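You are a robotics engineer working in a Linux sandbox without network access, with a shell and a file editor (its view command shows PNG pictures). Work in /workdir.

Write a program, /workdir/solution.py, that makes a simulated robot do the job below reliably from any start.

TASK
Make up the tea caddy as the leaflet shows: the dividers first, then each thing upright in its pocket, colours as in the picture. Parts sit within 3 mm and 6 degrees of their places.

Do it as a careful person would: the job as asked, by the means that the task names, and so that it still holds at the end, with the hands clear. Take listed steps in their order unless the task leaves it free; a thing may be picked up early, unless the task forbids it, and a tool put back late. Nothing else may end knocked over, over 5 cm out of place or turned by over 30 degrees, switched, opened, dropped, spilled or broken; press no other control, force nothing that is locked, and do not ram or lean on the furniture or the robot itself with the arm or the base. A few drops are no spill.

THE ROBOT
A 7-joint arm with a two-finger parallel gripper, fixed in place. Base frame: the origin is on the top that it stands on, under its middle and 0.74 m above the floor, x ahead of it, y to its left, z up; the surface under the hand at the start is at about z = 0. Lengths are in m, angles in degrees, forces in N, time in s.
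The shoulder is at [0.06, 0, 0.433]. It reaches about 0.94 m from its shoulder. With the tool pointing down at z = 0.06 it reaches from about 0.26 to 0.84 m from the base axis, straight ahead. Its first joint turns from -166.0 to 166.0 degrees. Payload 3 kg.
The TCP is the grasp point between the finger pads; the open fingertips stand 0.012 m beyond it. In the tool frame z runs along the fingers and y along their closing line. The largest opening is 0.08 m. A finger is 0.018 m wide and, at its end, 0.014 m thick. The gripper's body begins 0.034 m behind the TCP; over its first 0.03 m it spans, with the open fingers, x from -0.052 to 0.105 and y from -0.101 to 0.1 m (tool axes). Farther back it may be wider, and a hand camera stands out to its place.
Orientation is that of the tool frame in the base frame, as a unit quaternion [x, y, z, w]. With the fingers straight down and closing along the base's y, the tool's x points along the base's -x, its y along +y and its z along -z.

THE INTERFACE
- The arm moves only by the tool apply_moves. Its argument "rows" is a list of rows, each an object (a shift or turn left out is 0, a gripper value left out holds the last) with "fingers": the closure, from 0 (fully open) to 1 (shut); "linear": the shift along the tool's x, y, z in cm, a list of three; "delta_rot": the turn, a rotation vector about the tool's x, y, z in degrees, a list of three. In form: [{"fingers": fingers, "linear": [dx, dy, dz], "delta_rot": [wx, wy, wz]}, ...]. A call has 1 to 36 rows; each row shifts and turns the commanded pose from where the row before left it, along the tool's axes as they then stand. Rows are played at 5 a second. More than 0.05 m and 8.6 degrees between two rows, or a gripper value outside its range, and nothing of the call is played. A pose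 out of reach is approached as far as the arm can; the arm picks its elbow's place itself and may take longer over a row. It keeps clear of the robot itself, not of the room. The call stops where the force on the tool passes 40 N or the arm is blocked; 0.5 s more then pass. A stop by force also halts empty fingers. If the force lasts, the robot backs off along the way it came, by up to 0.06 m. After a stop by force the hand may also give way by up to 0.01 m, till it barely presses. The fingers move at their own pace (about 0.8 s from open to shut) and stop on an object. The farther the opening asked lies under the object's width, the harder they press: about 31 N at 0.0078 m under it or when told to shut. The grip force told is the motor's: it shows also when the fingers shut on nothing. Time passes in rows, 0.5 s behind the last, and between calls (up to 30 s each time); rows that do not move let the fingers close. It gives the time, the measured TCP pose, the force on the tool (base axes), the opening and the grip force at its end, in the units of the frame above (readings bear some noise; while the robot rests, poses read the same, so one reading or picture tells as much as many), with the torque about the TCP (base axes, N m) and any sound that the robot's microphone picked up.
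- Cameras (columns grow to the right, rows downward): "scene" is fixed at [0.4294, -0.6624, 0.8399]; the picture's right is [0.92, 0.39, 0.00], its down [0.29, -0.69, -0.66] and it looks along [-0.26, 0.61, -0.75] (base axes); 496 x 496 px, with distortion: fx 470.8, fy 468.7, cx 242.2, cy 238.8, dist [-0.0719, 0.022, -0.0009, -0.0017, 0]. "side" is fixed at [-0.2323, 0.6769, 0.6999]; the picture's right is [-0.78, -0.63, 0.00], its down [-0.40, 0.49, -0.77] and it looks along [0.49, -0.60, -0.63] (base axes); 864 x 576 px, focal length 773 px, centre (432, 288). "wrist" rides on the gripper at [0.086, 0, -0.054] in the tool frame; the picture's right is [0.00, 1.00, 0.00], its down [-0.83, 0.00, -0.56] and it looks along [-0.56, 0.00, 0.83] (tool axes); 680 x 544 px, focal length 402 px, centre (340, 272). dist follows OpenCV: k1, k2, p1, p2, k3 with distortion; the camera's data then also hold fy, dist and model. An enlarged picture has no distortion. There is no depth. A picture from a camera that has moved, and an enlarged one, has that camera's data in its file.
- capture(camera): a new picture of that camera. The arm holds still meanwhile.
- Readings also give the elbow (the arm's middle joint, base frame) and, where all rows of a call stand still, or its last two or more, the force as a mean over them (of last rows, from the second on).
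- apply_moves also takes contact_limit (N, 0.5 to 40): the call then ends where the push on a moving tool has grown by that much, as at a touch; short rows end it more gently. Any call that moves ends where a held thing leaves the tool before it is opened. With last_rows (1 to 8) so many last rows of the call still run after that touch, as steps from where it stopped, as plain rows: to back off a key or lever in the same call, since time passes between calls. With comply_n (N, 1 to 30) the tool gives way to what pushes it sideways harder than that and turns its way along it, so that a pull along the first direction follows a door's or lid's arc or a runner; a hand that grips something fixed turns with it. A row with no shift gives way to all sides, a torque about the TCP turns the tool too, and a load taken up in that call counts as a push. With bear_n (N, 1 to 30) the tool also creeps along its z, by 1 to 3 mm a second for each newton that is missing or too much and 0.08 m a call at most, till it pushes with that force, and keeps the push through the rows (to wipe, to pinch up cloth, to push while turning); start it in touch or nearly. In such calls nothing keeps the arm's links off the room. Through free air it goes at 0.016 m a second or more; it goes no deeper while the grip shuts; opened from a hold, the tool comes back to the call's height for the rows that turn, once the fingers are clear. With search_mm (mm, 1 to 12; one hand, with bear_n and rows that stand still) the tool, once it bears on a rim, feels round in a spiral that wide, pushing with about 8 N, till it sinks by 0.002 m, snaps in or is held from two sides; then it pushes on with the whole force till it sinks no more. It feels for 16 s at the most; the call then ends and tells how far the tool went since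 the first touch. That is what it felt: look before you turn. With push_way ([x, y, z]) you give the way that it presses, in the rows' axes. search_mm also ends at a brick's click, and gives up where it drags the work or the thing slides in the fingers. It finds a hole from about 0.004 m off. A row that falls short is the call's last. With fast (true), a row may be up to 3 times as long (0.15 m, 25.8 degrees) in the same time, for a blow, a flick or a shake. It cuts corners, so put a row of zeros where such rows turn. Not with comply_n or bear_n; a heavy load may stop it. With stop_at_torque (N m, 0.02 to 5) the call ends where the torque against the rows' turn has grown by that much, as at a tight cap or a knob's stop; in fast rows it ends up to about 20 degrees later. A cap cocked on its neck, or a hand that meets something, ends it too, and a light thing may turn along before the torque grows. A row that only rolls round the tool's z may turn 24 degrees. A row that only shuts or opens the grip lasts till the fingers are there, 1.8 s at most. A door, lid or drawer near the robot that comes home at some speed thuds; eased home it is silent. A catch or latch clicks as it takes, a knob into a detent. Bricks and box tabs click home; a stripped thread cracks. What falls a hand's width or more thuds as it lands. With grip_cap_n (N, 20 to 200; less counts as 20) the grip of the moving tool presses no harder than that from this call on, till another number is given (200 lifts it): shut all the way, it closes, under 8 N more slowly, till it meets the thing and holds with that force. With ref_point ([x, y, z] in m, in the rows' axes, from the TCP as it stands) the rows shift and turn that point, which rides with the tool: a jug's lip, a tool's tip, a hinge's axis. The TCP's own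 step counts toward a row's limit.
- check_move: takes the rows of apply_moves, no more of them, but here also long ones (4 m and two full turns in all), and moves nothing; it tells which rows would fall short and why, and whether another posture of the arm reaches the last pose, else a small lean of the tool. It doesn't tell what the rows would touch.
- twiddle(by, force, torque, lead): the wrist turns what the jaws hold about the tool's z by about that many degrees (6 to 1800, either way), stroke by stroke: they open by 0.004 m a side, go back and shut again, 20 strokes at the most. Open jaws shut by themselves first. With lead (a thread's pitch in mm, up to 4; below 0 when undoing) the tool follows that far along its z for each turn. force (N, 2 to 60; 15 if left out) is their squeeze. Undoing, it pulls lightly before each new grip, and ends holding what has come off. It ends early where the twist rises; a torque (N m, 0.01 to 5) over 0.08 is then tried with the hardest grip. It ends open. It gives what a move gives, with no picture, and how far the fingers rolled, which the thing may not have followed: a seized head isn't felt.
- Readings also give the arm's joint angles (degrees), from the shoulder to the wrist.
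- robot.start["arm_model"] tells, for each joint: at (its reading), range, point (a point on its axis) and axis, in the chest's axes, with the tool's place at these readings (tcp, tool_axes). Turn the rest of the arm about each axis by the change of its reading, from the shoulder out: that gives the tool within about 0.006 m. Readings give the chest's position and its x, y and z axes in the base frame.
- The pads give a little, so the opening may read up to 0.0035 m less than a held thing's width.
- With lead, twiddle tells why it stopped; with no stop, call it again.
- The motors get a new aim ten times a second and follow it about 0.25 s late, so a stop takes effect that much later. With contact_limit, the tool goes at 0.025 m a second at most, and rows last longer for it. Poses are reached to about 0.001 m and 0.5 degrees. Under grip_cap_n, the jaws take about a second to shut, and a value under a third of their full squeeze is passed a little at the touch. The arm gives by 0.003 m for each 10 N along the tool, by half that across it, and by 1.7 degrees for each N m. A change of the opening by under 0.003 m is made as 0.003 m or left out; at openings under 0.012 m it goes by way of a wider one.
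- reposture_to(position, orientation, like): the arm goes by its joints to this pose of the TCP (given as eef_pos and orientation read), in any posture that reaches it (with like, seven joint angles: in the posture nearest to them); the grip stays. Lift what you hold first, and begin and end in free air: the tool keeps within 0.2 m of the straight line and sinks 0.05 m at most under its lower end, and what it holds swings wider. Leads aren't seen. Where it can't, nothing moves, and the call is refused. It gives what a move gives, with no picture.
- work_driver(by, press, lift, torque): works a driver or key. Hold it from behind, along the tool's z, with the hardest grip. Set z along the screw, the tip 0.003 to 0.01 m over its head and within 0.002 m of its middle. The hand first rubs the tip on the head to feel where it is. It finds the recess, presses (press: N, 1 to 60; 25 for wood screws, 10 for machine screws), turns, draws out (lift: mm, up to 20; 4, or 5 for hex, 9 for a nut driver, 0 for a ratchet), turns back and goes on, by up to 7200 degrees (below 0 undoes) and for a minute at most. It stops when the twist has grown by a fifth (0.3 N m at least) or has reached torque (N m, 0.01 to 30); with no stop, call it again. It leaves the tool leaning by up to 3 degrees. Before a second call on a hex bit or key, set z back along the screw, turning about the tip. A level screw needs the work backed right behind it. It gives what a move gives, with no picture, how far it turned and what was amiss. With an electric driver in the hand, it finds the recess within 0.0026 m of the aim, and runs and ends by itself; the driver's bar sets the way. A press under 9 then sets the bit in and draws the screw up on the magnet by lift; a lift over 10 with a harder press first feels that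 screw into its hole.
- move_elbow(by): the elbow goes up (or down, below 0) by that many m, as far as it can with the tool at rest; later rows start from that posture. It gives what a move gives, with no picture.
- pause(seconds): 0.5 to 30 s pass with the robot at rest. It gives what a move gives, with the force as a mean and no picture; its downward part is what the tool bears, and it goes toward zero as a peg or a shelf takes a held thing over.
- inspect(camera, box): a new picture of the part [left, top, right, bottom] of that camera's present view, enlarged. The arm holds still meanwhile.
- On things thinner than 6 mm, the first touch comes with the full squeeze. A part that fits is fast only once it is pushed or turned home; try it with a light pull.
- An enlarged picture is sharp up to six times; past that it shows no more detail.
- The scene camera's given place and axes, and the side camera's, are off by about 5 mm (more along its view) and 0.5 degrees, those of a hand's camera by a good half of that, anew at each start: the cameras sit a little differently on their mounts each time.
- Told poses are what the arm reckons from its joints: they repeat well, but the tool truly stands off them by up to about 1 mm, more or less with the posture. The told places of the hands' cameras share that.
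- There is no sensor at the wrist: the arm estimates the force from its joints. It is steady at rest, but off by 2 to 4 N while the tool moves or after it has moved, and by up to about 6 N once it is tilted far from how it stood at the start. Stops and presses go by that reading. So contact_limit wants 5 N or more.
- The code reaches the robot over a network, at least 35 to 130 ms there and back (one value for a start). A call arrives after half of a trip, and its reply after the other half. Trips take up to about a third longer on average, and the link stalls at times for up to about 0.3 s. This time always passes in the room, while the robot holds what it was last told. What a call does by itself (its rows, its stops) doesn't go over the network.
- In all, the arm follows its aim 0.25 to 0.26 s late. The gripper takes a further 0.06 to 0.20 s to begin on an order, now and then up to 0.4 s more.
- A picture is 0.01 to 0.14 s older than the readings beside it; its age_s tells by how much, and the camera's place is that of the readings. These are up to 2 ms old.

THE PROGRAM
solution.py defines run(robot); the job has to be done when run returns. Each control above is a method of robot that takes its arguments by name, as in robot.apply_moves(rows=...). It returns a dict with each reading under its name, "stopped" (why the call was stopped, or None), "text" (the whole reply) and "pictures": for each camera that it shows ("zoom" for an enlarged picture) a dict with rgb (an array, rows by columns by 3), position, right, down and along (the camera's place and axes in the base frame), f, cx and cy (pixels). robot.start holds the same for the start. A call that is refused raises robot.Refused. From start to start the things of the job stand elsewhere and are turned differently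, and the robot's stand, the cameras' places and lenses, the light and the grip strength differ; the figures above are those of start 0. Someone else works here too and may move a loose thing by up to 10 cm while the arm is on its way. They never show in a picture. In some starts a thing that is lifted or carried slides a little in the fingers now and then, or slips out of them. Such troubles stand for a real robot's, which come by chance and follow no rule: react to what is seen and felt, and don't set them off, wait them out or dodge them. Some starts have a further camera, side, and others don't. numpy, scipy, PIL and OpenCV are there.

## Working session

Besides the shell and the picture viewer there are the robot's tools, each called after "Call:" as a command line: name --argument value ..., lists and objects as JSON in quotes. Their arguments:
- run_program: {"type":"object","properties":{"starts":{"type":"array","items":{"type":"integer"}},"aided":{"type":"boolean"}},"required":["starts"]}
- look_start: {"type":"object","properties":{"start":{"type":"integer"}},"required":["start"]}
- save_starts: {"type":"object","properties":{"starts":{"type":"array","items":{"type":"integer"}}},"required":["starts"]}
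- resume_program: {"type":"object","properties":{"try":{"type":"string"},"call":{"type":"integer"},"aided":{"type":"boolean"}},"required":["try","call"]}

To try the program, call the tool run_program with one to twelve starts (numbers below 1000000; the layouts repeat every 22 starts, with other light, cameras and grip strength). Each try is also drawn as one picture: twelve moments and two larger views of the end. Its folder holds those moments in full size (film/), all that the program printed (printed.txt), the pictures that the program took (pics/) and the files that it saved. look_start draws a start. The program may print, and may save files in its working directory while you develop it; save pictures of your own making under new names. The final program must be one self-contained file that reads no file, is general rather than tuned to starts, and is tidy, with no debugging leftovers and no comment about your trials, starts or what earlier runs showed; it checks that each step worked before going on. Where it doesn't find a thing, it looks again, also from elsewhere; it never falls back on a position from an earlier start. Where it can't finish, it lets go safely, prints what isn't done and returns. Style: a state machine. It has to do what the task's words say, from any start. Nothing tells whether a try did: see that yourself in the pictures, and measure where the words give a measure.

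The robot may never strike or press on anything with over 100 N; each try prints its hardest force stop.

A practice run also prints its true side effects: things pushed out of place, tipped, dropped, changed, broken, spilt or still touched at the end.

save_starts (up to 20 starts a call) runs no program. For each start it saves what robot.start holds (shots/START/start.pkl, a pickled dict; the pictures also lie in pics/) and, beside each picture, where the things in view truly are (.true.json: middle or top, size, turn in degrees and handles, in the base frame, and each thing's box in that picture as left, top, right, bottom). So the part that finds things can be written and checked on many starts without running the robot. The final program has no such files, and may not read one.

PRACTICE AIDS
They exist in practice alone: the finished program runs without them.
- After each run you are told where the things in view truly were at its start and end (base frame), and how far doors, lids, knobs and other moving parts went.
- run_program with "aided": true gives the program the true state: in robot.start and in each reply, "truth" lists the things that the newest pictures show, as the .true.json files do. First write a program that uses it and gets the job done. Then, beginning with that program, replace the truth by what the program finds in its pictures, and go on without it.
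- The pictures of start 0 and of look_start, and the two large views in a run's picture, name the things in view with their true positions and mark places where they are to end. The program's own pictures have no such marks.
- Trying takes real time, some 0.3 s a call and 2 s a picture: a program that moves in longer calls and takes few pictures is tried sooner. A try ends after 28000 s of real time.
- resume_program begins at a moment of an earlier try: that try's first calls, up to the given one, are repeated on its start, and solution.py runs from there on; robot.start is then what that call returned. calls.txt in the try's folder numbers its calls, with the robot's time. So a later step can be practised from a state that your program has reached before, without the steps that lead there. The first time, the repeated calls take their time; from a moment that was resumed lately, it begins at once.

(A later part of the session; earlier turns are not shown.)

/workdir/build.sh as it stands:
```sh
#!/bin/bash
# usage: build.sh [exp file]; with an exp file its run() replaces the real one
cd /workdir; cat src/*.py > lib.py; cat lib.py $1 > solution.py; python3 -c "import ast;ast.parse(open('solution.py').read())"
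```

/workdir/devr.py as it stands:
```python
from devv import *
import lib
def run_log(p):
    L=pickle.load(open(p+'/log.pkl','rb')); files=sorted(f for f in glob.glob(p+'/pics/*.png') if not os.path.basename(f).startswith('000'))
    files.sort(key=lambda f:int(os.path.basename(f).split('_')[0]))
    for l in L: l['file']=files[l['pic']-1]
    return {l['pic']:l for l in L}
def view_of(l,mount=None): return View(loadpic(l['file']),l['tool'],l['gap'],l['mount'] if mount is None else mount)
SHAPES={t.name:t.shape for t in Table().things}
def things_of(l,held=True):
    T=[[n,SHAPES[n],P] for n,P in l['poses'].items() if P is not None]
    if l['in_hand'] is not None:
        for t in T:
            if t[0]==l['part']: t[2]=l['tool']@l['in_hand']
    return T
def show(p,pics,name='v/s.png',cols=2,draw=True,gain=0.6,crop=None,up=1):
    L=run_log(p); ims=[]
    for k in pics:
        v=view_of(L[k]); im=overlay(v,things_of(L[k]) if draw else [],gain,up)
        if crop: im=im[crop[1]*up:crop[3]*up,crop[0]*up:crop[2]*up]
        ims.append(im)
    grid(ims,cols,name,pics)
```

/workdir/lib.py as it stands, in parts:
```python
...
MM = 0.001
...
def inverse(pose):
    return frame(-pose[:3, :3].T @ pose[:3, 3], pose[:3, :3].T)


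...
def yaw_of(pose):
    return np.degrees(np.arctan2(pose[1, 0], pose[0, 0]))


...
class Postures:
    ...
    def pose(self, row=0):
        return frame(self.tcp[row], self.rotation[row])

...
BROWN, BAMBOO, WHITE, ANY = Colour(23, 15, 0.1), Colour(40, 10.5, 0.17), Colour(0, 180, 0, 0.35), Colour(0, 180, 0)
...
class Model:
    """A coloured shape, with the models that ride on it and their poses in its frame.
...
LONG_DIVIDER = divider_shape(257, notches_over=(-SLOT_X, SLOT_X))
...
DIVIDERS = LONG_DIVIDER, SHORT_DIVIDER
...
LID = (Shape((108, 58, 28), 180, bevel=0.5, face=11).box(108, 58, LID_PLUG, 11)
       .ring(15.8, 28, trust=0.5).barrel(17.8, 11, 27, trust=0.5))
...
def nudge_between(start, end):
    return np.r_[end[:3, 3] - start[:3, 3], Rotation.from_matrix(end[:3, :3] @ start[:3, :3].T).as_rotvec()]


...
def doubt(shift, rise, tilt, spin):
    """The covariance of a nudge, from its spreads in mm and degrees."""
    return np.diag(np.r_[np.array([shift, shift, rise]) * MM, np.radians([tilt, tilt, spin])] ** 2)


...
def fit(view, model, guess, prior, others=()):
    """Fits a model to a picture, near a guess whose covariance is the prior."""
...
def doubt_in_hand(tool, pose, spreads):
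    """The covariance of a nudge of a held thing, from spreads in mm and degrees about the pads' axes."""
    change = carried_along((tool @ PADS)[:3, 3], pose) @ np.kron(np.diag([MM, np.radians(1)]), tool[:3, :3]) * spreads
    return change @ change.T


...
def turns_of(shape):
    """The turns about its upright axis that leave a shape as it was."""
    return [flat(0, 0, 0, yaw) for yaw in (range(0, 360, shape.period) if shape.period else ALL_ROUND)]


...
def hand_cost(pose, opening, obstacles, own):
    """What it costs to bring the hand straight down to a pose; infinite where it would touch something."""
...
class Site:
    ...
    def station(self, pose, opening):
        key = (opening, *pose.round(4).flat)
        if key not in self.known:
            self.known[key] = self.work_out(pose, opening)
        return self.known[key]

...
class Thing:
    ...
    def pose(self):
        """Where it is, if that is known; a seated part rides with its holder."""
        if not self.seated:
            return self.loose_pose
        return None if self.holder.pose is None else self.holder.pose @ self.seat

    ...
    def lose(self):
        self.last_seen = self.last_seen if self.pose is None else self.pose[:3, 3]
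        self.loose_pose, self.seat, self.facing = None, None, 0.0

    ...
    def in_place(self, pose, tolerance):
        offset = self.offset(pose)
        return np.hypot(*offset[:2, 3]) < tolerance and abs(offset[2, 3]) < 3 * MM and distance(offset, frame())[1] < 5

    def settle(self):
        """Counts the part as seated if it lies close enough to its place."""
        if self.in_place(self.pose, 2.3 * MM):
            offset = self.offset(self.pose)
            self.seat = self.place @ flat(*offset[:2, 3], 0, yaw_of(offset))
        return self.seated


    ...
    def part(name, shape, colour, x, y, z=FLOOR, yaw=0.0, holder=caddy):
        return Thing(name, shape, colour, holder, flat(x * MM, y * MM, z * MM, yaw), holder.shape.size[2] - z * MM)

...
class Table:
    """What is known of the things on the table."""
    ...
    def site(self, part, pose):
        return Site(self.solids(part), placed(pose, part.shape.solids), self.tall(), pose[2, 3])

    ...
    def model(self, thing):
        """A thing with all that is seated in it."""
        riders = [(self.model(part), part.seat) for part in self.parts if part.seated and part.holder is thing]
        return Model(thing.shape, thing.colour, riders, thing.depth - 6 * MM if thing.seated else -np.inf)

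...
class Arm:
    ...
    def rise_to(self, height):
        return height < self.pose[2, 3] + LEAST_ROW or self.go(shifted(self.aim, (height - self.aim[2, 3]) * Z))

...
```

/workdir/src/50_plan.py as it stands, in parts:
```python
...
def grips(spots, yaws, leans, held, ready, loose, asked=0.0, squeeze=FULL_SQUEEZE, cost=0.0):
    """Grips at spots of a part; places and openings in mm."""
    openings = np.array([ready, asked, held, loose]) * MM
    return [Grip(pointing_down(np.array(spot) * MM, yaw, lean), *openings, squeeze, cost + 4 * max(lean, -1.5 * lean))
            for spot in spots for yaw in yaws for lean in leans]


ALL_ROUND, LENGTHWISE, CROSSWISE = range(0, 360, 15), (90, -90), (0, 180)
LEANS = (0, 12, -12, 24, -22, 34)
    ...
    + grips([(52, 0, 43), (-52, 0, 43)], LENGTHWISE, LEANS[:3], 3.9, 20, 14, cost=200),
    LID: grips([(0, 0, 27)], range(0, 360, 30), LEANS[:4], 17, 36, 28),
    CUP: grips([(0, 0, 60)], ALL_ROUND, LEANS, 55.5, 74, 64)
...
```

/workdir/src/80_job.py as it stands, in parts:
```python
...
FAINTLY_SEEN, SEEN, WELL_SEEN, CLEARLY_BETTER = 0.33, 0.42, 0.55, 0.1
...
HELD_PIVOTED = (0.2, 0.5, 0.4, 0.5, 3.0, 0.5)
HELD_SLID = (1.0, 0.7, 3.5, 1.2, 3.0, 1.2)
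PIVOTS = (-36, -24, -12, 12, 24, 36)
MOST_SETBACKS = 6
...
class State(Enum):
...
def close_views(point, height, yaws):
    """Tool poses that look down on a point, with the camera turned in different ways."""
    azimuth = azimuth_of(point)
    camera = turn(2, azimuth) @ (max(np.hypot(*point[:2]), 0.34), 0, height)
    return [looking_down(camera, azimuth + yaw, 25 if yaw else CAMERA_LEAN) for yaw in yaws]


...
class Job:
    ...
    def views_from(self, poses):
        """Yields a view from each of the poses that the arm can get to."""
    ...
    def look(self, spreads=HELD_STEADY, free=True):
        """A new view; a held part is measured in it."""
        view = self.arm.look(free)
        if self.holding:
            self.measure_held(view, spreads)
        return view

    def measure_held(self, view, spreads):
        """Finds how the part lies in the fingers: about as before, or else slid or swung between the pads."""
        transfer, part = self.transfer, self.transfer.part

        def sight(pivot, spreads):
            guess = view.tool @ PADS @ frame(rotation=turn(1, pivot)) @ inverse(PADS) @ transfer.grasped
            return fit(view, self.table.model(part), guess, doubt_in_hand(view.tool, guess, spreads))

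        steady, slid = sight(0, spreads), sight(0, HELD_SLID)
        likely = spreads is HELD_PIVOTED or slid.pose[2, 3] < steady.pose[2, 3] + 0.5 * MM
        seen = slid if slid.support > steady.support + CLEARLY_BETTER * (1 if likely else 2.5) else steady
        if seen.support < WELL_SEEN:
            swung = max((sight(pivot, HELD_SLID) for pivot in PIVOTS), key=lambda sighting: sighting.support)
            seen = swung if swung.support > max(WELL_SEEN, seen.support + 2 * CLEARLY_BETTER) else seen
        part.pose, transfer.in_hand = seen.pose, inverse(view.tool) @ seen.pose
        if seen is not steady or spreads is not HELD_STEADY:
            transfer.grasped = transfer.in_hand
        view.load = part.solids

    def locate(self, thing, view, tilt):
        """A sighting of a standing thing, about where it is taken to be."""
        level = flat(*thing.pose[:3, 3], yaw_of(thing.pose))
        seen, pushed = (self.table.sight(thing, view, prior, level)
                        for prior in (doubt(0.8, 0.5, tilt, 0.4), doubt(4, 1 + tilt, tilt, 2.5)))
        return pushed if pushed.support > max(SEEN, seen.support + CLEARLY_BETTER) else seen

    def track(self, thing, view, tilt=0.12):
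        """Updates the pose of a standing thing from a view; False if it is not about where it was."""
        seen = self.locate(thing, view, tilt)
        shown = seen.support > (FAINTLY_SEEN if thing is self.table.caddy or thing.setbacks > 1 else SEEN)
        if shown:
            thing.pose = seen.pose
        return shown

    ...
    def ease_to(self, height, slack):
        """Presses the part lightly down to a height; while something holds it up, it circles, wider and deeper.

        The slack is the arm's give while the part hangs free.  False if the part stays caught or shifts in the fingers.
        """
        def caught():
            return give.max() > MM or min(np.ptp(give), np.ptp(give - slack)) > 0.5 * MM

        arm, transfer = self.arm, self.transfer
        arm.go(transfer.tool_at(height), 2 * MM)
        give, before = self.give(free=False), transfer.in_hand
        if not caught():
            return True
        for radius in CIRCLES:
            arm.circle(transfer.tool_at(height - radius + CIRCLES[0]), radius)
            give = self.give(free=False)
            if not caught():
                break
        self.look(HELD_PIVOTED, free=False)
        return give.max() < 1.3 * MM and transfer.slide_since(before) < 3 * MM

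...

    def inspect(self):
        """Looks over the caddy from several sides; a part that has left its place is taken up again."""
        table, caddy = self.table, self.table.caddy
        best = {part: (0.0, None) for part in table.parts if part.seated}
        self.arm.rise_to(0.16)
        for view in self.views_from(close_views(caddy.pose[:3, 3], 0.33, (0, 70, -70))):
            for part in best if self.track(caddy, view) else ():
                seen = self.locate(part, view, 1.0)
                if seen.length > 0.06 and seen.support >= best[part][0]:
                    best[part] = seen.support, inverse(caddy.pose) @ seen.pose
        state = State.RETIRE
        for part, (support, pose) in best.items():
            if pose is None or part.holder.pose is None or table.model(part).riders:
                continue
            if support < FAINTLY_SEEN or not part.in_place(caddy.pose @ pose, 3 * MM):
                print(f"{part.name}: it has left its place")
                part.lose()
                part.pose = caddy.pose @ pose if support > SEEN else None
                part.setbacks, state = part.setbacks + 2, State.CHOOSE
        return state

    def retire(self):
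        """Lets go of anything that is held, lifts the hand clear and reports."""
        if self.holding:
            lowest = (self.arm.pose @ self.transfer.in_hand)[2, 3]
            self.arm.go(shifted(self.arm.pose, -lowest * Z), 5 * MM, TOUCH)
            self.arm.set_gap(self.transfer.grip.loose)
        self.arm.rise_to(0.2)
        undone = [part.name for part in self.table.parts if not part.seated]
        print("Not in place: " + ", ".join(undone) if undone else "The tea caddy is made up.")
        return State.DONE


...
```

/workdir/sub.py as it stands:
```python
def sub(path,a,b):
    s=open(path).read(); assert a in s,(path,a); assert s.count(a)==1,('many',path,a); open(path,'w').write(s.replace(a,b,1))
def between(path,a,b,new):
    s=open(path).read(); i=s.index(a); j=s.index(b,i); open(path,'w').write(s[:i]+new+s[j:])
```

```bash
cd /workdir && sed -n 63,84p runs/027_start113/printed.txt | grep -v REFUSED | cut -c1-175 | sed 's/  */ /g'; python3 - <<'EOF'
from devr import *
show('runs/027_start114',[16,18,21,25],draw=False)
import pickle
L=run_log('runs/027_start114')
for k in (16,17,18,25,26,28):
    print(k,[(t['name'],t['centre'],t['yaw'],t['tilt']) for t in L[k]['truth'] if t['name'] in('long divider','tea caddy')], L[k]['tool'][:3,3].round(4))
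print([t for t in L[25]['truth'] if t['name']=='long divider'])
EOF
```

```text
INSERT long divider #89 t=134 cpu=29 miss 2
 #94 apply_moves stopped: stopped in row 7: touch z=0.0416 F=[0.9, 1.6, 2.2] gap=0.0046
 circle 1.2 at 8.0 held [1.78 2.03 2.03 1.78] F [0.0, 0.8, 5.3]
 circle 1.8 at 8.0 held [1.81 1.86 1.87 1.82] F [0.8, 1.9, 5.7]
 p40 held sup [0.77 0.77] gap 4.6 d [-0.82 -0.01 0.71 -0.52 -4.4 -0.12] err [ 0.88 0.04 -1.75] yaw -0.44 tilt 2.78/4
 p41 held sup [0.82 0.84] gap 4.6 d [-1.22 -0.02 0.68 -0.44 -5.85 -0.15] err [ 0.57 0.2 -0.6 ] yaw -0.42 tilt 4.32/5
 inserted [-0.48 -1.89 85.43 -4.3 0.08 0.08] F [0.8, -0.2, -1.2]
CARRY long divider #103 t=148 cpu=29 miss 3
ALIGN long divider #106 t=152 cpu=30 miss 3
 p42 held sup [0.86 0.89] gap 4.6 d [-1.21 -0.01 0.68 -0.42 -5.85 -0.16] err [ 0.33 -0.01 -0.6 ] yaw -0.27 tilt 0.18/0
 p42 caddy sup [0.67 0.67] len 1226 moved [-0.74 -1.29 -0.16 0.06] err [ 0.78 -1.09 -1.17] yaw -0.44 tilt 0.05/0
 p43 held sup [0.81 0.83] gap 4.6 d [-1.26 -0.03 0.67 -0.45 -5.85 -0.09] err [ 0.38 0.18 -0.34] yaw -0.29 tilt 0.20/0
 p43 caddy sup [0.69 0.69] len 914 moved [-0.09 0.37 0.2 -0.01] err [ 0.69 -0.72 -0.97] yaw -0.45 tilt 0.04/0
INSERT long divider #110 t=156 cpu=30 miss 3
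 #115 apply_moves stopped: stopped in row 11: touch z=0.0311 F=[1.4, 1.3, 1.2] gap=0.0046
 inserted [ 0.36 0.74 -0.28 0.42 -0.06 0.22] F [1.4, 1.3, 1.2]
RELEASE long divider #115 t=162 cpu=30 miss 3
 p46 long divider sup [0.77 0.77] len 495 moved [-0.31 -0.2 -0.11 0.14] err [ 0.75 0.12 -1.08] yaw -0.32 tilt 0.64/0
 p46 caddy sup [0.66 0.66] len 1163 moved [-0.28 -0.3 -0.41 0.07] err [ 0.4 -1.02 -1.38] yaw -0.38 tilt 0.07/0
 seat [0.05 0.28 0. 0. 0. 0.07]
CHOOSE long divider #118 t=165 cpu=31 miss 3
 plan left divider grip [-9. 0. 22.] yaw 360 lean -0 cost 249 Traceback (most recent call last):
  File "<stdin>", line 2, in <module>
  File "/workdir/devr.py", line 19, in show
    v=view_of(L[k]); im=overlay(v,things_of(L[k]) if draw else [],gain,up)
              ~^^^
KeyError: 21
```

View /workdir/v/s.png

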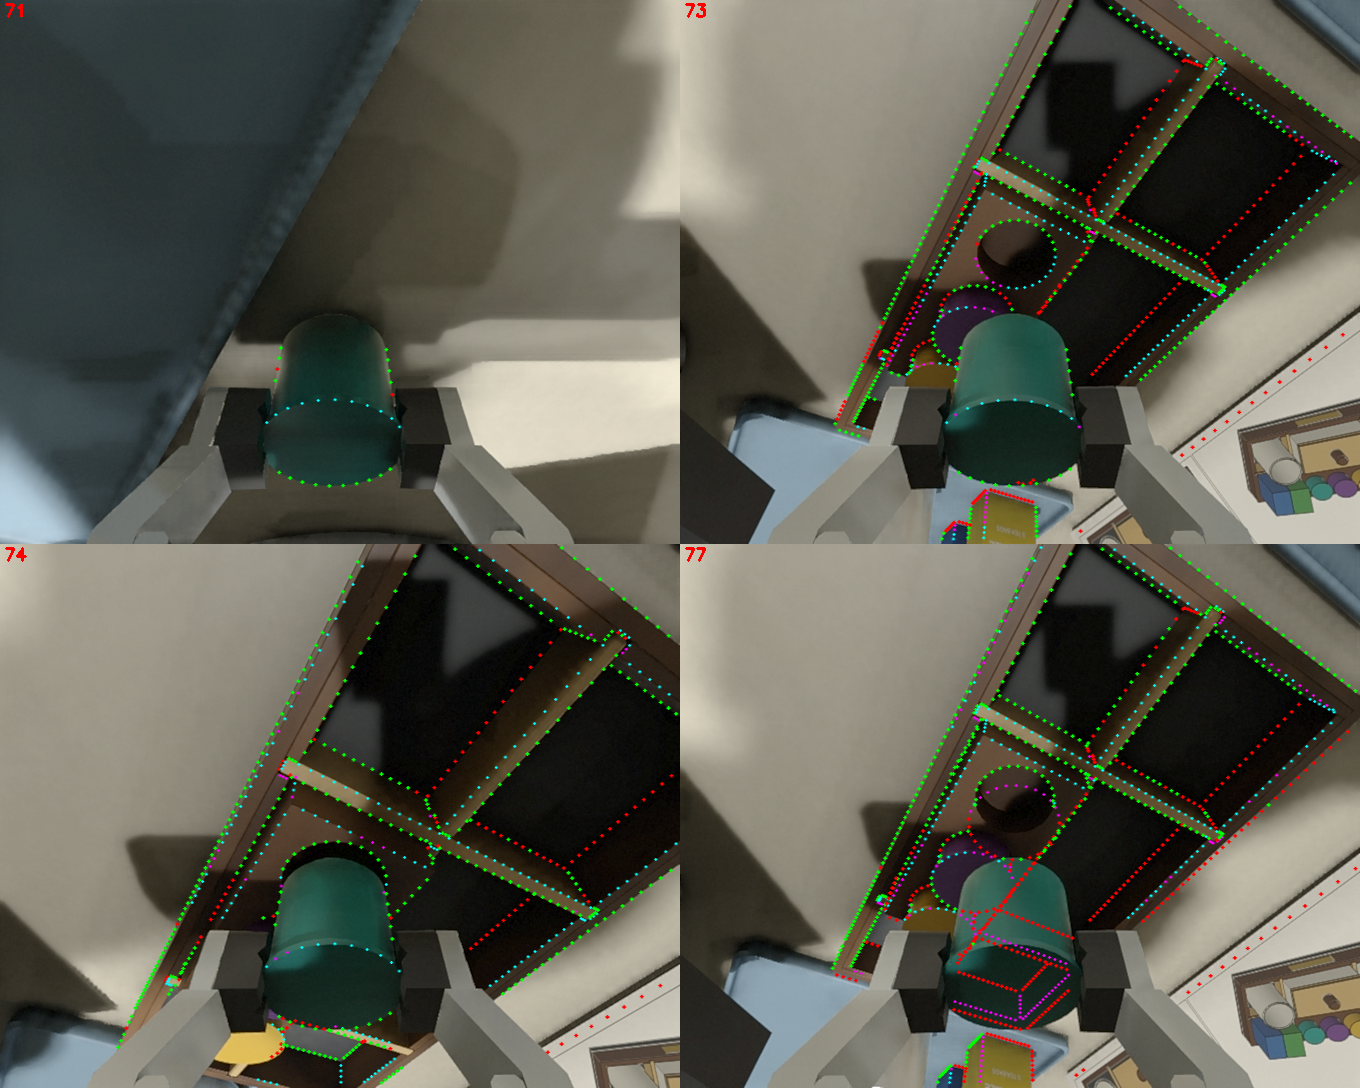

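```bash
cd /workdir && python3 - <<'EOF'
from devr import *
show('runs/027_start114',[16,17,18,25],draw=True)
L=run_log('runs/027_start114')
for k in (16,17,18,25,26,28):
    print(k,[(t['name'],t['centre'],t['yaw'],t['tilt']) for t in L[k]['truth'] if t['name'] in('long divider','tea caddy')], L[k]['tool'][:3,3].round(4))
EOF
```

```text
16 [('tea caddy', [0.295, 0.043, 0.016], -83.0, 0), ('long divider', [0.39, 0.355, 0.107], -90.0, 0)] [0.39 0.35 0.12]
17 [('tea caddy', [0.295, 0.043, 0.016], -83.0, 0), ('long divider', [0.302, 0.045, 0.105], -83.0, 0)] [0.3  0.04 0.12]
18 [('tea caddy', [0.295, 0.043, 0.016], -83.0, 0), ('long divider', [0.302, 0.046, 0.048], -83.0, 2)] [0.3  0.04 0.06]
25 [('tea caddy', [0.295, 0.045, 0.016], -83.0, 0), ('long divider', [0.302, 0.046, 0.029], -83.0, 3)] [0.3  0.04 0.04]
26 [('tea caddy', [0.295, 0.045, 0.016], -83.0, 0), ('long divider', [0.302, 0.046, 0.106], -83.0, 4)] [0.3  0.04 0.12]
28 [('tea caddy', [0.295, 0.045, 0.016], -83.0, 0), ('long divider', [0.302, 0.047, 0.048], -83.0, 2)] [0.3  0.05 0.06]
```

View /workdir/v/s.png

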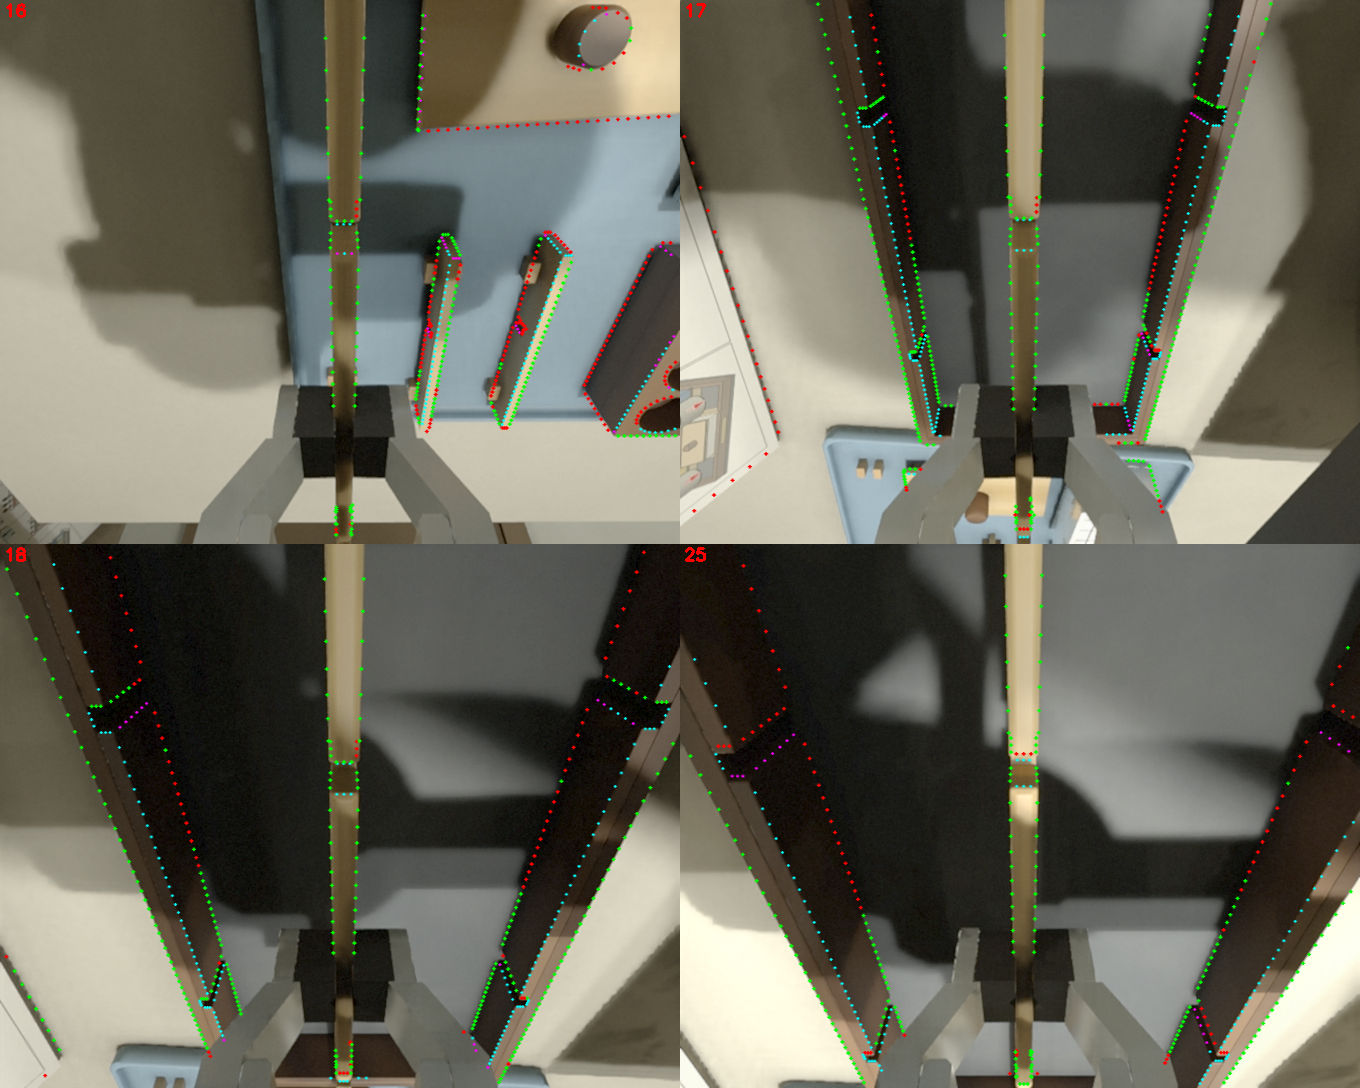

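```bash
cd /workdir && python3 - <<'EOF'
from devr import *
import glob
np.set_printoptions(precision=1,suppress=True,linewidth=200)
for run in sorted(glob.glob('runs/02[67]*')):
    L=run_log(run); out=[]
    ks=[k for k,l in L.items() if l['part']=='long divider' and l['in_hand'] is not None][:3]
    g=L[ks[0]]['in_hand']
    for k in ks:
        l=L[k]; v=view_of(l); guess=v.tool@g
        t=[t['tilt'] for t in l['truth'] if t['name']=='long divider']
        r=[]
        for sp in ((1.0,0.7,3.5,1.2,3.0,1.2),(1.0,0.7,3.5,1.2,0.6,1.2)):
            s=fit(v,Model(LONG_DIVIDER,BAMBOO),guess,doubt_in_hand(v.tool,guess,sp))
            d=nudge_between(g,inverse(v.tool)@s.pose)*np.array([1000]*3+[57.3]*3)
            r.append('%.2f %s'%(s.support,d[[0,2,4]]))
        out.append(' / '.join(r)+' T%s'%t)
    print(run[9:],' | '.join(out))
EOF
```

```text
start16 0.72 [ 0.3 -0.6  0.1] / 0.73 [ 0.3 -0.8 -0. ] T[1] | 0.64 [0.3 0.2 0.6] / 0.66 [ 0.1 -0.2  0.1] T[1] | 0.72 [0.  0.8 0.4] / 0.73 [-0.2  0.5  0.1] T[0]
start17 0.86 [ 0.1 -1.1 -0.5] / 0.86 [ 0.3 -0.9 -0.1] T[0] | 0.68 [0.4 1.2 1.2] / 0.71 [-0.1  0.5  0.2] T[0] | 0.69 [0.5 1.  1.2] / 0.71 [0.  0.3 0.2] T[0]
start18 0.74 [ 0.4 -0.7  0.1] / 0.74 [ 0.4 -0.7  0. ] T[0] | 0.70 [0.3 0.4 0.6] / 0.70 [0.1 0.  0.1] T[0] | 0.74 [0.8 0.7 1.1] / 0.72 [0.  0.1 0.1] T[0]
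start19 0.72 [ 0.6 -0.2  0.4] / 0.71 [ 0.4 -0.5  0. ] T[0] | 0.67 [0.8 1.1 1.2] / 0.62 [0.2 0.2 0.1] T[0] | 0.75 [0.4 0.7 1.3] / 0.75 [ 0.2 -0.  -0. ] T[0]
start20 0.80 [ 0.5 -0.1  0.4] / 0.78 [ 0.3 -0.4  0.1] T[0] | 0.82 [0.6 1.2 1.3] / 0.75 [0.2 0.4 0.3] T[0] | 0.87 [0.7 0.6 1.2] / 0.78 [ 0.2 -0.   0.2] T[0]
start43 0.81 [0.  0.2 0.3] / 0.79 [-0.1  0.1  0.1] T[0] | 0.80 [0.2 1.8 1.6] / 0.75 [-0.1  0.7  0. ] T[0] | 0.82 [0.4 0.3 0.9] / 0.78 [ 0.1 -0.3  0.2] T[0]
start110 0.81 [-0.3 -0.9 -1.2] / 0.76 [-0.  -0.2 -0.1] T[0] | 0.80 [0.2 0.9 0.8] / 0.81 [ 0.1  0.3 -0.1] T[0] | 0.82 [0.6 0.9 1.3] / 0.76 [0.2 0.2 0.2] T[0]
start111 0.78 [-0.5 -1.5 -1.8] / 0.73 [ 0.  -0.4 -0.3] T[0] | 0.80 [-0.2  1.9 -1. ] / 0.77 [ 0.1  2.5 -0.2] T[0] | 0.81 [-0.   2.5 -0.4] / 0.79 [ 0.1  2.8 -0. ] T[1]
start112 0.93 [ 0.3 -0.4  0.1] / 0.94 [ 0.2 -0.4  0. ] T[0] | 0.82 [-0.   0.9  0.6] / 0.82 [-0.2  0.5  0.1] T[0] | 0.89 [-0.1  0.1  0.1] / 0.89 [-0.2  0.   0. ] T[0]
start113 0.75 [-0.1 -0.2 -0.3] / 0.75 [-0.  -0.1 -0. ] T[0] | 0.80 [0.6 0.7 0.5] / 0.79 [0.5 0.4 0.1] T[0] | 0.85 [1.  0.7 0.8] / 0.82 [0.7 0.2 0.2] T[0]
start114 0.81 [ 0.8 -0.9  0.4] / 0.78 [ 0.7 -1.1  0.1] T[0] | 0.72 [0.7 0.9 1.3] / 0.69 [0.2 0.8 0.6] T[0] | 0.76 [1.  2.  1.5] / 0.74 [0.5 0.9 0.2] T[0]
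start115 0.80 [0.9 1.3 1.6] / 0.73 [ 0.3 -0.3  0.1] T[0] | 0.73 [1.3 2.7 2.8] / 0.66 [0.4 0.9 0.6] T[0] | 0.75 [ 0.   0.2 -0. ] / 0.77 [ 0.   0.1 -0.1] T[0]
start116 0.64 [-0.  -1.5 -0.8] / 0.65 [ 0.3 -0.8 -0. ] T[0] | 0.71 [-0.2  1.5  0.7] / 0.72 [-0.5  1.   0.1] T[0] | 0.78 [-0.3 -0.2 -0.5] / 0.76 [-0.1  0.1 -0.1] T[0]
start117 0.84 [ 0.4 -1.2 -0.1] / 0.84 [ 0.5 -1.4 -0.1] T[0] | 0.81 [ 0.5 -0.6  0.3] / 0.83 [ 0.6 -1.3  0. ] T[0] | 0.78 [ 0.5 -0.7  0.2] / 0.79 [ 0.4 -0.9  0. ] T[0]
start118 0.92 [ 0.4 -0.1  0.4] / 0.91 [ 0.3 -0.3  0.1] T[0] | 0.84 [0.3 1.2 1.1] / 0.80 [-0.1  0.6  0.2] T[0] | 0.88 [-0.3  0.4  0.5] / 0.87 [-0.4  0.1  0.1] T[0]
start119 0.79 [ 0.2 -0.3  0.1] / 0.80 [ 0.2 -0.4  0. ] T[0] | 0.76 [0.1 0.3 0.4] / 0.74 [-0.   0.1  0.1] T[0] | 0.73 [0.5 0.2 0.8] / 0.76 [ 0.2 -0.2  0.2] T[0]
start120 0.74 [ 0.3 -0.3  0.2] / 0.75 [ 0.2 -0.4  0. ] T[0] | 0.75 [-0.1  0.6  0.3] / 0.75 [-0.2  0.5  0.1] T[0] | 0.73 [-0.1  0.6  0.2] / 0.72 [-0.2  0.5  0. ] T[0]
start121 0.73 [0.8 0.  0.8] / 0.69 [ 0.3 -0.6  0. ] T[0] | 0.71 [0.8 1.  1.2] / 0.63 [-0.9 -0.5  0.2] T[0] | 0.82 [0.8 1.4 1.5] / 0.74 [0.  0.3 0.2] T[0]
```

```bash
cd /workdir && python3 - <<'EOF'
from sub import sub, between
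J='src/80_job.py'
sub(J,'''        steady, slid = sight(0, spreads), sight(0, HELD_SLID)
''','''        steady, slid = sight(0, spreads), sight(0, HELD_SANK if part.shape is LONG_DIVIDER else HELD_SLID)
''')
sub(J,'''PIVOTS = (''','''HELD_SANK = (1.0, 0.7, 3.5, 1.2, 0.6, 1.2)
PIVOTS = (''')
sub(J,'''        The slack is the arm's give while the part hangs free.  False if the part stays caught or shifts in the fingers.
''','''        The slack is the arm's give while the part hangs free.  False if the part stays caught or shifts in
        the fingers; a divider may tip, since the floor levels it again.
''')
sub(J,'''        self.look(HELD_PIVOTED, free=False)
        return give''','''        if transfer.part.shape not in DIVIDERS:
            self.look(HELD_PIVOTED, free=False)
        return give''')
EOF
sed -n 2,3p runs/027_start115/printed.txt; grep -n "mount" runs/02[67]*/printed.txt | cut -c1-100; awk '/^INSPECT/{n++} n==1' runs/027_start115/printed.txt | grep -v REFUSED | sed 's/  */ /g' | cut -c1-130 | head -48
```

```text
   mount [ 0.11 -3.49  1.69  0.12 -0.33  0.  ]
   caddy [263.83 107.44  -0.81] -86.2 facing 13.0
runs/026_start16/printed.txt:2:   mount [ 0.46  1.48 -2.11  0.23  0.12 -0.25]
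runs/026_start17/printed.txt:2:   mount [-0.87  1.36  0.03 -0.2  -0.18 -0.2 ]
runs/026_start18/printed.txt:2:   mount [ 0.06 -1.72  1.17 -0.07 -0.01 -0.08]
runs/026_start19/printed.txt:2:   mount [ 1.51  0.19  0.54  0.28  0.09 -0.34]
runs/026_start20/printed.txt:2:   mount [ 3.22 -0.59 -0.71 -0.1  -0.4  -0.08]
runs/026_start43/printed.txt:2:   mount [ 2.73  1.88  0.66 -0.1  -0.13  0.21]
runs/027_start110/printed.txt:2:   mount [ 1.9   0.84  0.42  0.23  0.09 -0.22]
runs/027_start111/printed.txt:2:   mount [-3.1  -0.27  3.58  0.04 -0.25 -0.26]
runs/027_start112/printed.txt:2:   mount [ 2.56  2.82  3.79  0.04 -0.17 -0.09]
runs/027_start113/printed.txt:2:   mount [ 0.83  0.65  3.74  0.15 -0.   -0.22]
runs/027_start114/printed.txt:2:   mount [ 5.66 -1.02 -5.85 -0.15  0.03  0.18]
runs/027_start115/printed.txt:2:   mount [ 0.11 -3.49  1.69  0.12 -0.33  0.  ]
runs/027_start116/printed.txt:2:   mount [-4.07  0.66  6.26  0.33 -0.33 -0.2 ]
runs/027_start117/printed.txt:2:   mount [-2.75 -4.42  2.16 -0.2  -0.18 -0.2 ]
runs/027_start118/printed.txt:2:   mount [ 0.14  2.03  7.84 -0.19 -0.12  0.18]
runs/027_start119/printed.txt:2:   mount [-2.04  2.36  2.01 -0.1   0.05 -0.42]
runs/027_start120/printed.txt:2:   mount [-2.35  1.81 -0.7  -0.06 -0.15 -0.06]
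runs/027_start121/printed.txt:2:   mount [ 1.16 -1.88  1.29 -0.07 -0.1   0.11]
INSPECT #475 t=649 cpu=96 
 p169 caddy sup [0.54 0.54] len 3701 moved [ 0.46 -0.92 -1.54 0.25] err [ 1.31 1.07 -0.56] yaw -0.01 tilt 0.32/0
 insp long divider sup 0.55 len 174 off [-0.47 0.85 -0.02 -0.36 -0.17 0. ]
 insp left divider sup 0.90 len 139 off [ 0.42 0.28 0.01 -0.2 0.43 -0.08]
 insp right divider sup 0.82 len 142 off [ 0.08 0.02 -0.07 -0.44 0.11 -0.14]
 insp pod block sup 0.54 len 639 off [-0.8 0.72 0.16 -0.52 -0.04 -0.47]
 insp purple pod sup 0.89 len 81 off [-0.1 -0.92 0.15 -0.15 -0.17 -0. ]
 insp gold pod sup 0.90 len 74 off [-1.02 0.21 0.12 -0.31 -0.07 -0. ]
 insp teal pod sup 0.85 len 76 off [-0.71 -0.53 0.09 -0.36 0.04 0. ]
 insp red carton sup 0.75 len 131 off [-0.24 0.7 0.09 -0.17 0.12 -0.08]
 insp yellow carton sup 0.83 len 127 off [ 0.75 0.55 2.76 -0.46 0.11 -0.27]
 insp blue carton sup 0.55 len 179 off [-0.9 0.28 0.13 -0.17 0.05 -0.16]
 insp green carton sup 0.72 len 143 off [-1.01 0.44 0.39 -0.3 -0.33 -0.2 ]
 insp sugar pot sup 0.63 len 491 off [ 0.14 0.56 -0.4 1.54 -0.78 0.39]
 insp lid sup 0.77 len 402 off [ 0.51 -0.46 -0.37 1.79 -1.15 0.29]
 insp left cup sup 0.57 len 311 off [ 0.21 0.27 0.35 -0.27 0.2 0. ]
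 insp right cup sup 0.61 len 313 off [-0.26 -0.26 0.46 -0.4 -0.27 -0. ]
 p170 caddy sup [0.49 0.49] len 3418 moved [ 0.34 0.45 -0.07 -0.11] err [ 1.66 1.5 -0.63] yaw -0.13 tilt 0.34/0
 insp long divider sup 0.69 len 128 off [-0. 4.33 -0.79 -0.38 -0.13 -0.34]
 insp left divider sup 0.52 len 143 off [ 0.37 0.27 0.01 -0.28 0.39 -0.05]
 insp right divider sup 0.78 len 137 off [-0.03 -0.19 -0.02 -0.44 0.36 0.03]
 insp pod block sup 0.59 len 640 off [-0.84 0.75 0.14 -1.17 0.02 -0.46]
 insp purple pod sup 0.83 len 78 off [-0.15 -0.42 0. -0.35 -0.29 -0. ]
 insp gold pod sup 0.89 len 77 off [-1.29 0.37 0.13 -0.41 -0.28 -0. ]
 insp teal pod sup 0.87 len 76 off [-0.64 -0.49 0.07 -0.42 -0.04 -0. ]
 insp red carton sup 0.77 len 131 off [-0.46 0.57 0.16 -0.13 -0.01 -0.08]
 insp yellow carton sup 0.46 len 127 off [-0.08 0.46 0.34 -0.38 0.37 -0.09]
 insp blue carton sup 0.26 len 73 off [-0.64 0.12 0.02 -0.02 0.05 -0.13]
 insp green carton sup 0.61 len 155 off [-0.7 0.26 0.04 0.05 -0.3 -0.14]
 insp sugar pot sup 0.57 len 519 off [ 0.26 0.48 -0.15 2.52 -0.72 0.43]
 insp lid sup 0.72 len 402 off [ 0.7 -0.94 -0.08 2.93 -1.05 0.33]
 insp left cup sup 0.42 len 316 off [ 0.32 0.04 0.23 -0.04 0.24 0. ]
 insp right cup sup 0.49 len 186 off [-0.22 -0.28 0.18 -0.35 -0.15 -0. ]
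 p171 caddy sup [0.55 0.55] len 3487 moved [-0.45 -0.64 0.15 0.08] err [ 1.19 0.91 -0.48] yaw -0.04 tilt 0.34/0
 insp long divider sup 0.60 len 176 off [ 0.48 0.91 0.03 -0.41 0.03 -0.09]
 insp left divider sup 0.87 len 148 off [ 0.44 0.36 0.01 -0.16 0.42 -0.05]
 insp right divider sup 0.83 len 142 off [ 0.13 -0.15 -0.09 -0.29 0.08 -0.12]
 insp pod block sup 0.51 len 641 off [-0.79 0.75 0.37 -0.52 -0.21 -0.52]
 insp purple pod sup 0.87 len 81 off [-0.14 -0.93 0.18 -0.16 -0.16 -0. ]
 insp gold pod sup 0.86 len 78 off [-1.09 0.26 0.17 -0.36 -0.04 -0. ]
 insp teal pod sup 0.80 len 76 off [-0.65 -0.55 0.09 -0.37 0.07 0. ]
 insp red carton sup 0.77 len 131 off [-0.4 0.68 0.12 -0.15 0.04 -0.03]
 insp yellow carton sup 0.82 len 127 off [ 0.64 0.58 3.1 -0.47 0.19 -0.29]
 insp blue carton sup 0.59 len 167 off [-0.74 0.4 0.13 -0.24 0.13 -0.16]
 insp green carton sup 0.78 len 143 off [-1.93 0.6 2.94 -0.37 -0.14 -0.47]
 insp sugar pot sup 0.62 len 497 off [ 0.13 0.67 -0.14 1.52 -0.63 0.29]
 insp lid sup 0.77 len 402 off [ 0.56 -0.39 -0.15 1.86 -1.04 0.23]
 insp left cup sup 0.55 len 223 off [ 0.09 0.21 0.28 -0.16 -0.03 -0. ]
```

```bash
cd /workdir && awk '/^CARRY lid/{n++} n>=1' runs/027_start111/printed.txt | grep -v "REFUSED\|insp" | sed 's/  */ /g' | cut -c1-170 | head -12; python3 - <<'EOF'
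from devr import *
L=run_log('runs/027_start111')
ks=[k for k,l in L.items() if 394<=l['call']<=410]; print(ks, [L[k]['poses']['lid'] is not None for k in ks])
print(L[max(L)]['poses']['lid'], L[max(L)]['poses']['leaflet'])
show('runs/027_start111',ks[:2],draw=True)
EOF
```

```text
CARRY lid #394 t=517 cpu=62 
 #395 reposture_to stopped: the held thing left the tool; the commanded pose is now the measured one z=0.1462 F=[-1.3, -0.2, 1.3] gap=0.0000
lid: it slipped out of the fingers
CHOOSE lid #396 t=521 cpu=63 
FIND #396 t=521 cpu=63 
CHOOSE #404 t=530 cpu=63 
 plan left cup grip [ 0. 0. 60.] yaw 120 lean -0 cost 181 
APPROACH left cup #404 t=530 cpu=68 
 p135 left cup sup [0.75 0.75] len 412 moved [-0.14 0.79 0.2 -0. ] err [ 0.74 1.28 -0.22] yaw 0.00 tilt 0.06/0
 p136 left cup sup [0.66 0.66] len 413 moved [-0.34 0.09 -0.15 0. ] err [ 0.38 1.4 -0.37] yaw 0.00 tilt 0.00/0
GRASP left cup #412 t=545 cpu=68 
 p138 held sup [0.68 0.69] gap 55.8 d [-0.65 0.26 0.09 -0.3 -0.29 0.12] err [0.61 1.27 0.01] yaw 0.00 tilt 0.33/0
[132, 133, 134, 135] [True, False, False, True]
[[ 0.26  0.97  0.    0.41]
 [-0.97  0.26 -0.    0.17]
 [-0.   -0.    1.   -0.  ]
 [ 0.    0.    0.    1.  ]] [[ 0.    1.   -0.02  0.46]
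 [-1.    0.    0.    0.01]
 [ 0.    0.02  1.    0.  ]
 [ 0.    0.    0.    1.  ]]
```

View /workdir/v/s.png

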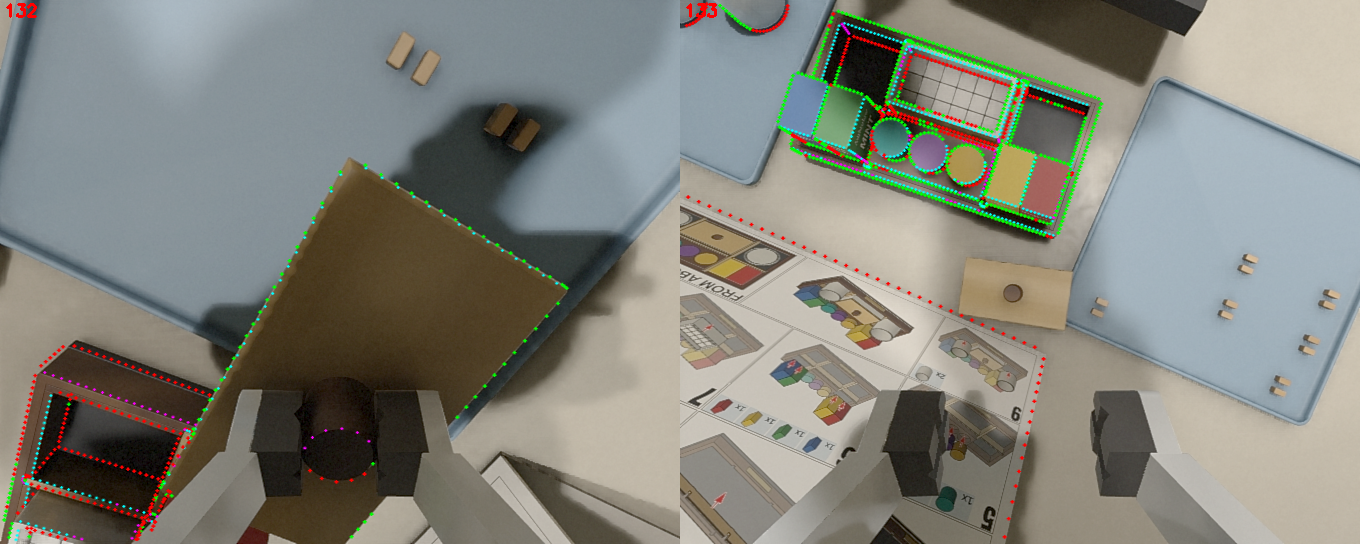

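```bash
cd /workdir && cat >> devr.py <<'EOF'

def table_of(l):
    T=Table()
    for t in T.things: t.loose_pose=l['poses'].get(t.name); t.facing=5
    for p in T.parts:
        if p.pose is not None and (p.holder is T.caddy or p.holder.seated): p.settle()
    return T
EOF
python3 - <<'EOF'
from devr import *
np.set_printoptions(precision=3,suppress=True,linewidth=200)
L=run_log('runs/027_start111'); l=L[135]; T=table_of(l); lid=[p for p in T.parts if p.name=='lid'][0]
print(lid.pose[:3,3],yaw_of(lid.pose),[p.name for p in T.parts if not p.seated], T.leaflet.pose[:3,3])
pick=T.site(lid,lid.pose); tgt=lid.holder.pose@lid.place; put=T.site(lid,tgt)
for g in lid.grips:
    p=lid.pose@g.tool; h=hand_cost(p,g.ready,pick.obstacles,pick.own)
    if np.isfinite(h): print(round(yaw_of(g.tool)+180),round(np.degrees(np.arcsin(g.tool[2,0]))),round(h),pick.station(p,g.ready) is not None,[(round(min(9999,hand_cost(tgt@s@g.tool,g.loose,put.obstacles,put.own))),put.station(tgt@s@g.tool,g.loose) is not None) for s in turns_of(LID)])
EOF
```

```text
[ 0.412  0.172 -0.   ] -74.94448484489858 ['lid', 'left cup', 'right cup'] [0.455 0.014 0.   ]
```

```bash
cd /workdir && python3 - <<'EOF'
from sub import sub, between
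J='src/80_job.py'
between(J,'    def inspect(self):','    def retire(self):','''    def inspect(self):
        """Looks over the caddy from several sides; a part that no view confirms in its place is taken up again."""
        table, caddy = self.table, self.table.caddy
        doubtful = {part: [] for part in table.parts if part.seated and not table.model(part).riders}
        self.arm.rise_to(0.16)
        for view in self.views_from(close_views(caddy.pose[:3, 3], 0.33, (0, 70, -70))):
            for part in list(doubtful) if self.track(caddy, view) else ():
                seen = table.sight(part, view, doubt(0.8, 0.5, 1.0, 0.4))
                if seen.support > SEEN and part.in_place(seen.pose, 3 * MM):
                    del doubtful[part]
                elif seen.length > 0.06:
                    doubtful[part].append(self.locate(part, view, 1.0))
        state = State.RETIRE
        for part, sightings in doubtful.items():
            seen = max(sightings, key=lambda sighting: sighting.support, default=None)
            if seen and (seen.support < FAINTLY_SEEN or not part.in_place(seen.pose, 3 * MM)):
                print(f"{part.name}: it has left its place")
                part.lose()
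                part.pose = seen.pose if seen.support > SEEN else None
                part.setbacks, state = part.setbacks + 2, State.CHOOSE
        return state

''')
sub('src/50_plan.py','LID: grips([(0, 0, 27)], range(0, 360, 30), LEANS[:4], 17, 36, 28),','LID: grips([(0, 0, 27)], ALL_ROUND, LEANS[:4], 17, 36, 28),')
EOF
./build.sh exp/trace.py; python3 - <<'EOF'
from devr import *
L=run_log('runs/027_start121')
ks=[k for k,l in L.items() if l['part'] and 'carton' in l['part'] and l['in_hand'] is None]
print(ks)
show('runs/027_start121',[ks[0],ks[3],ks[6],ks[9]],draw=False)
l=run_log('runs/027_start111')[135]; T=table_of(l); lid=[p for p in T.parts if p.name=='lid'][0]
pick=T.site(lid,lid.pose); print([ (round(yaw_of(g.tool)+180),round(np.degrees(np.arcsin(g.tool[2,0])))) for g in lid.grips if pick.station(lid.pose@g.tool,g.ready)])
EOF
```

```text
[79, 80, 88, 89, 90, 98, 99, 100, 108, 109, 110, 118]
[]
```

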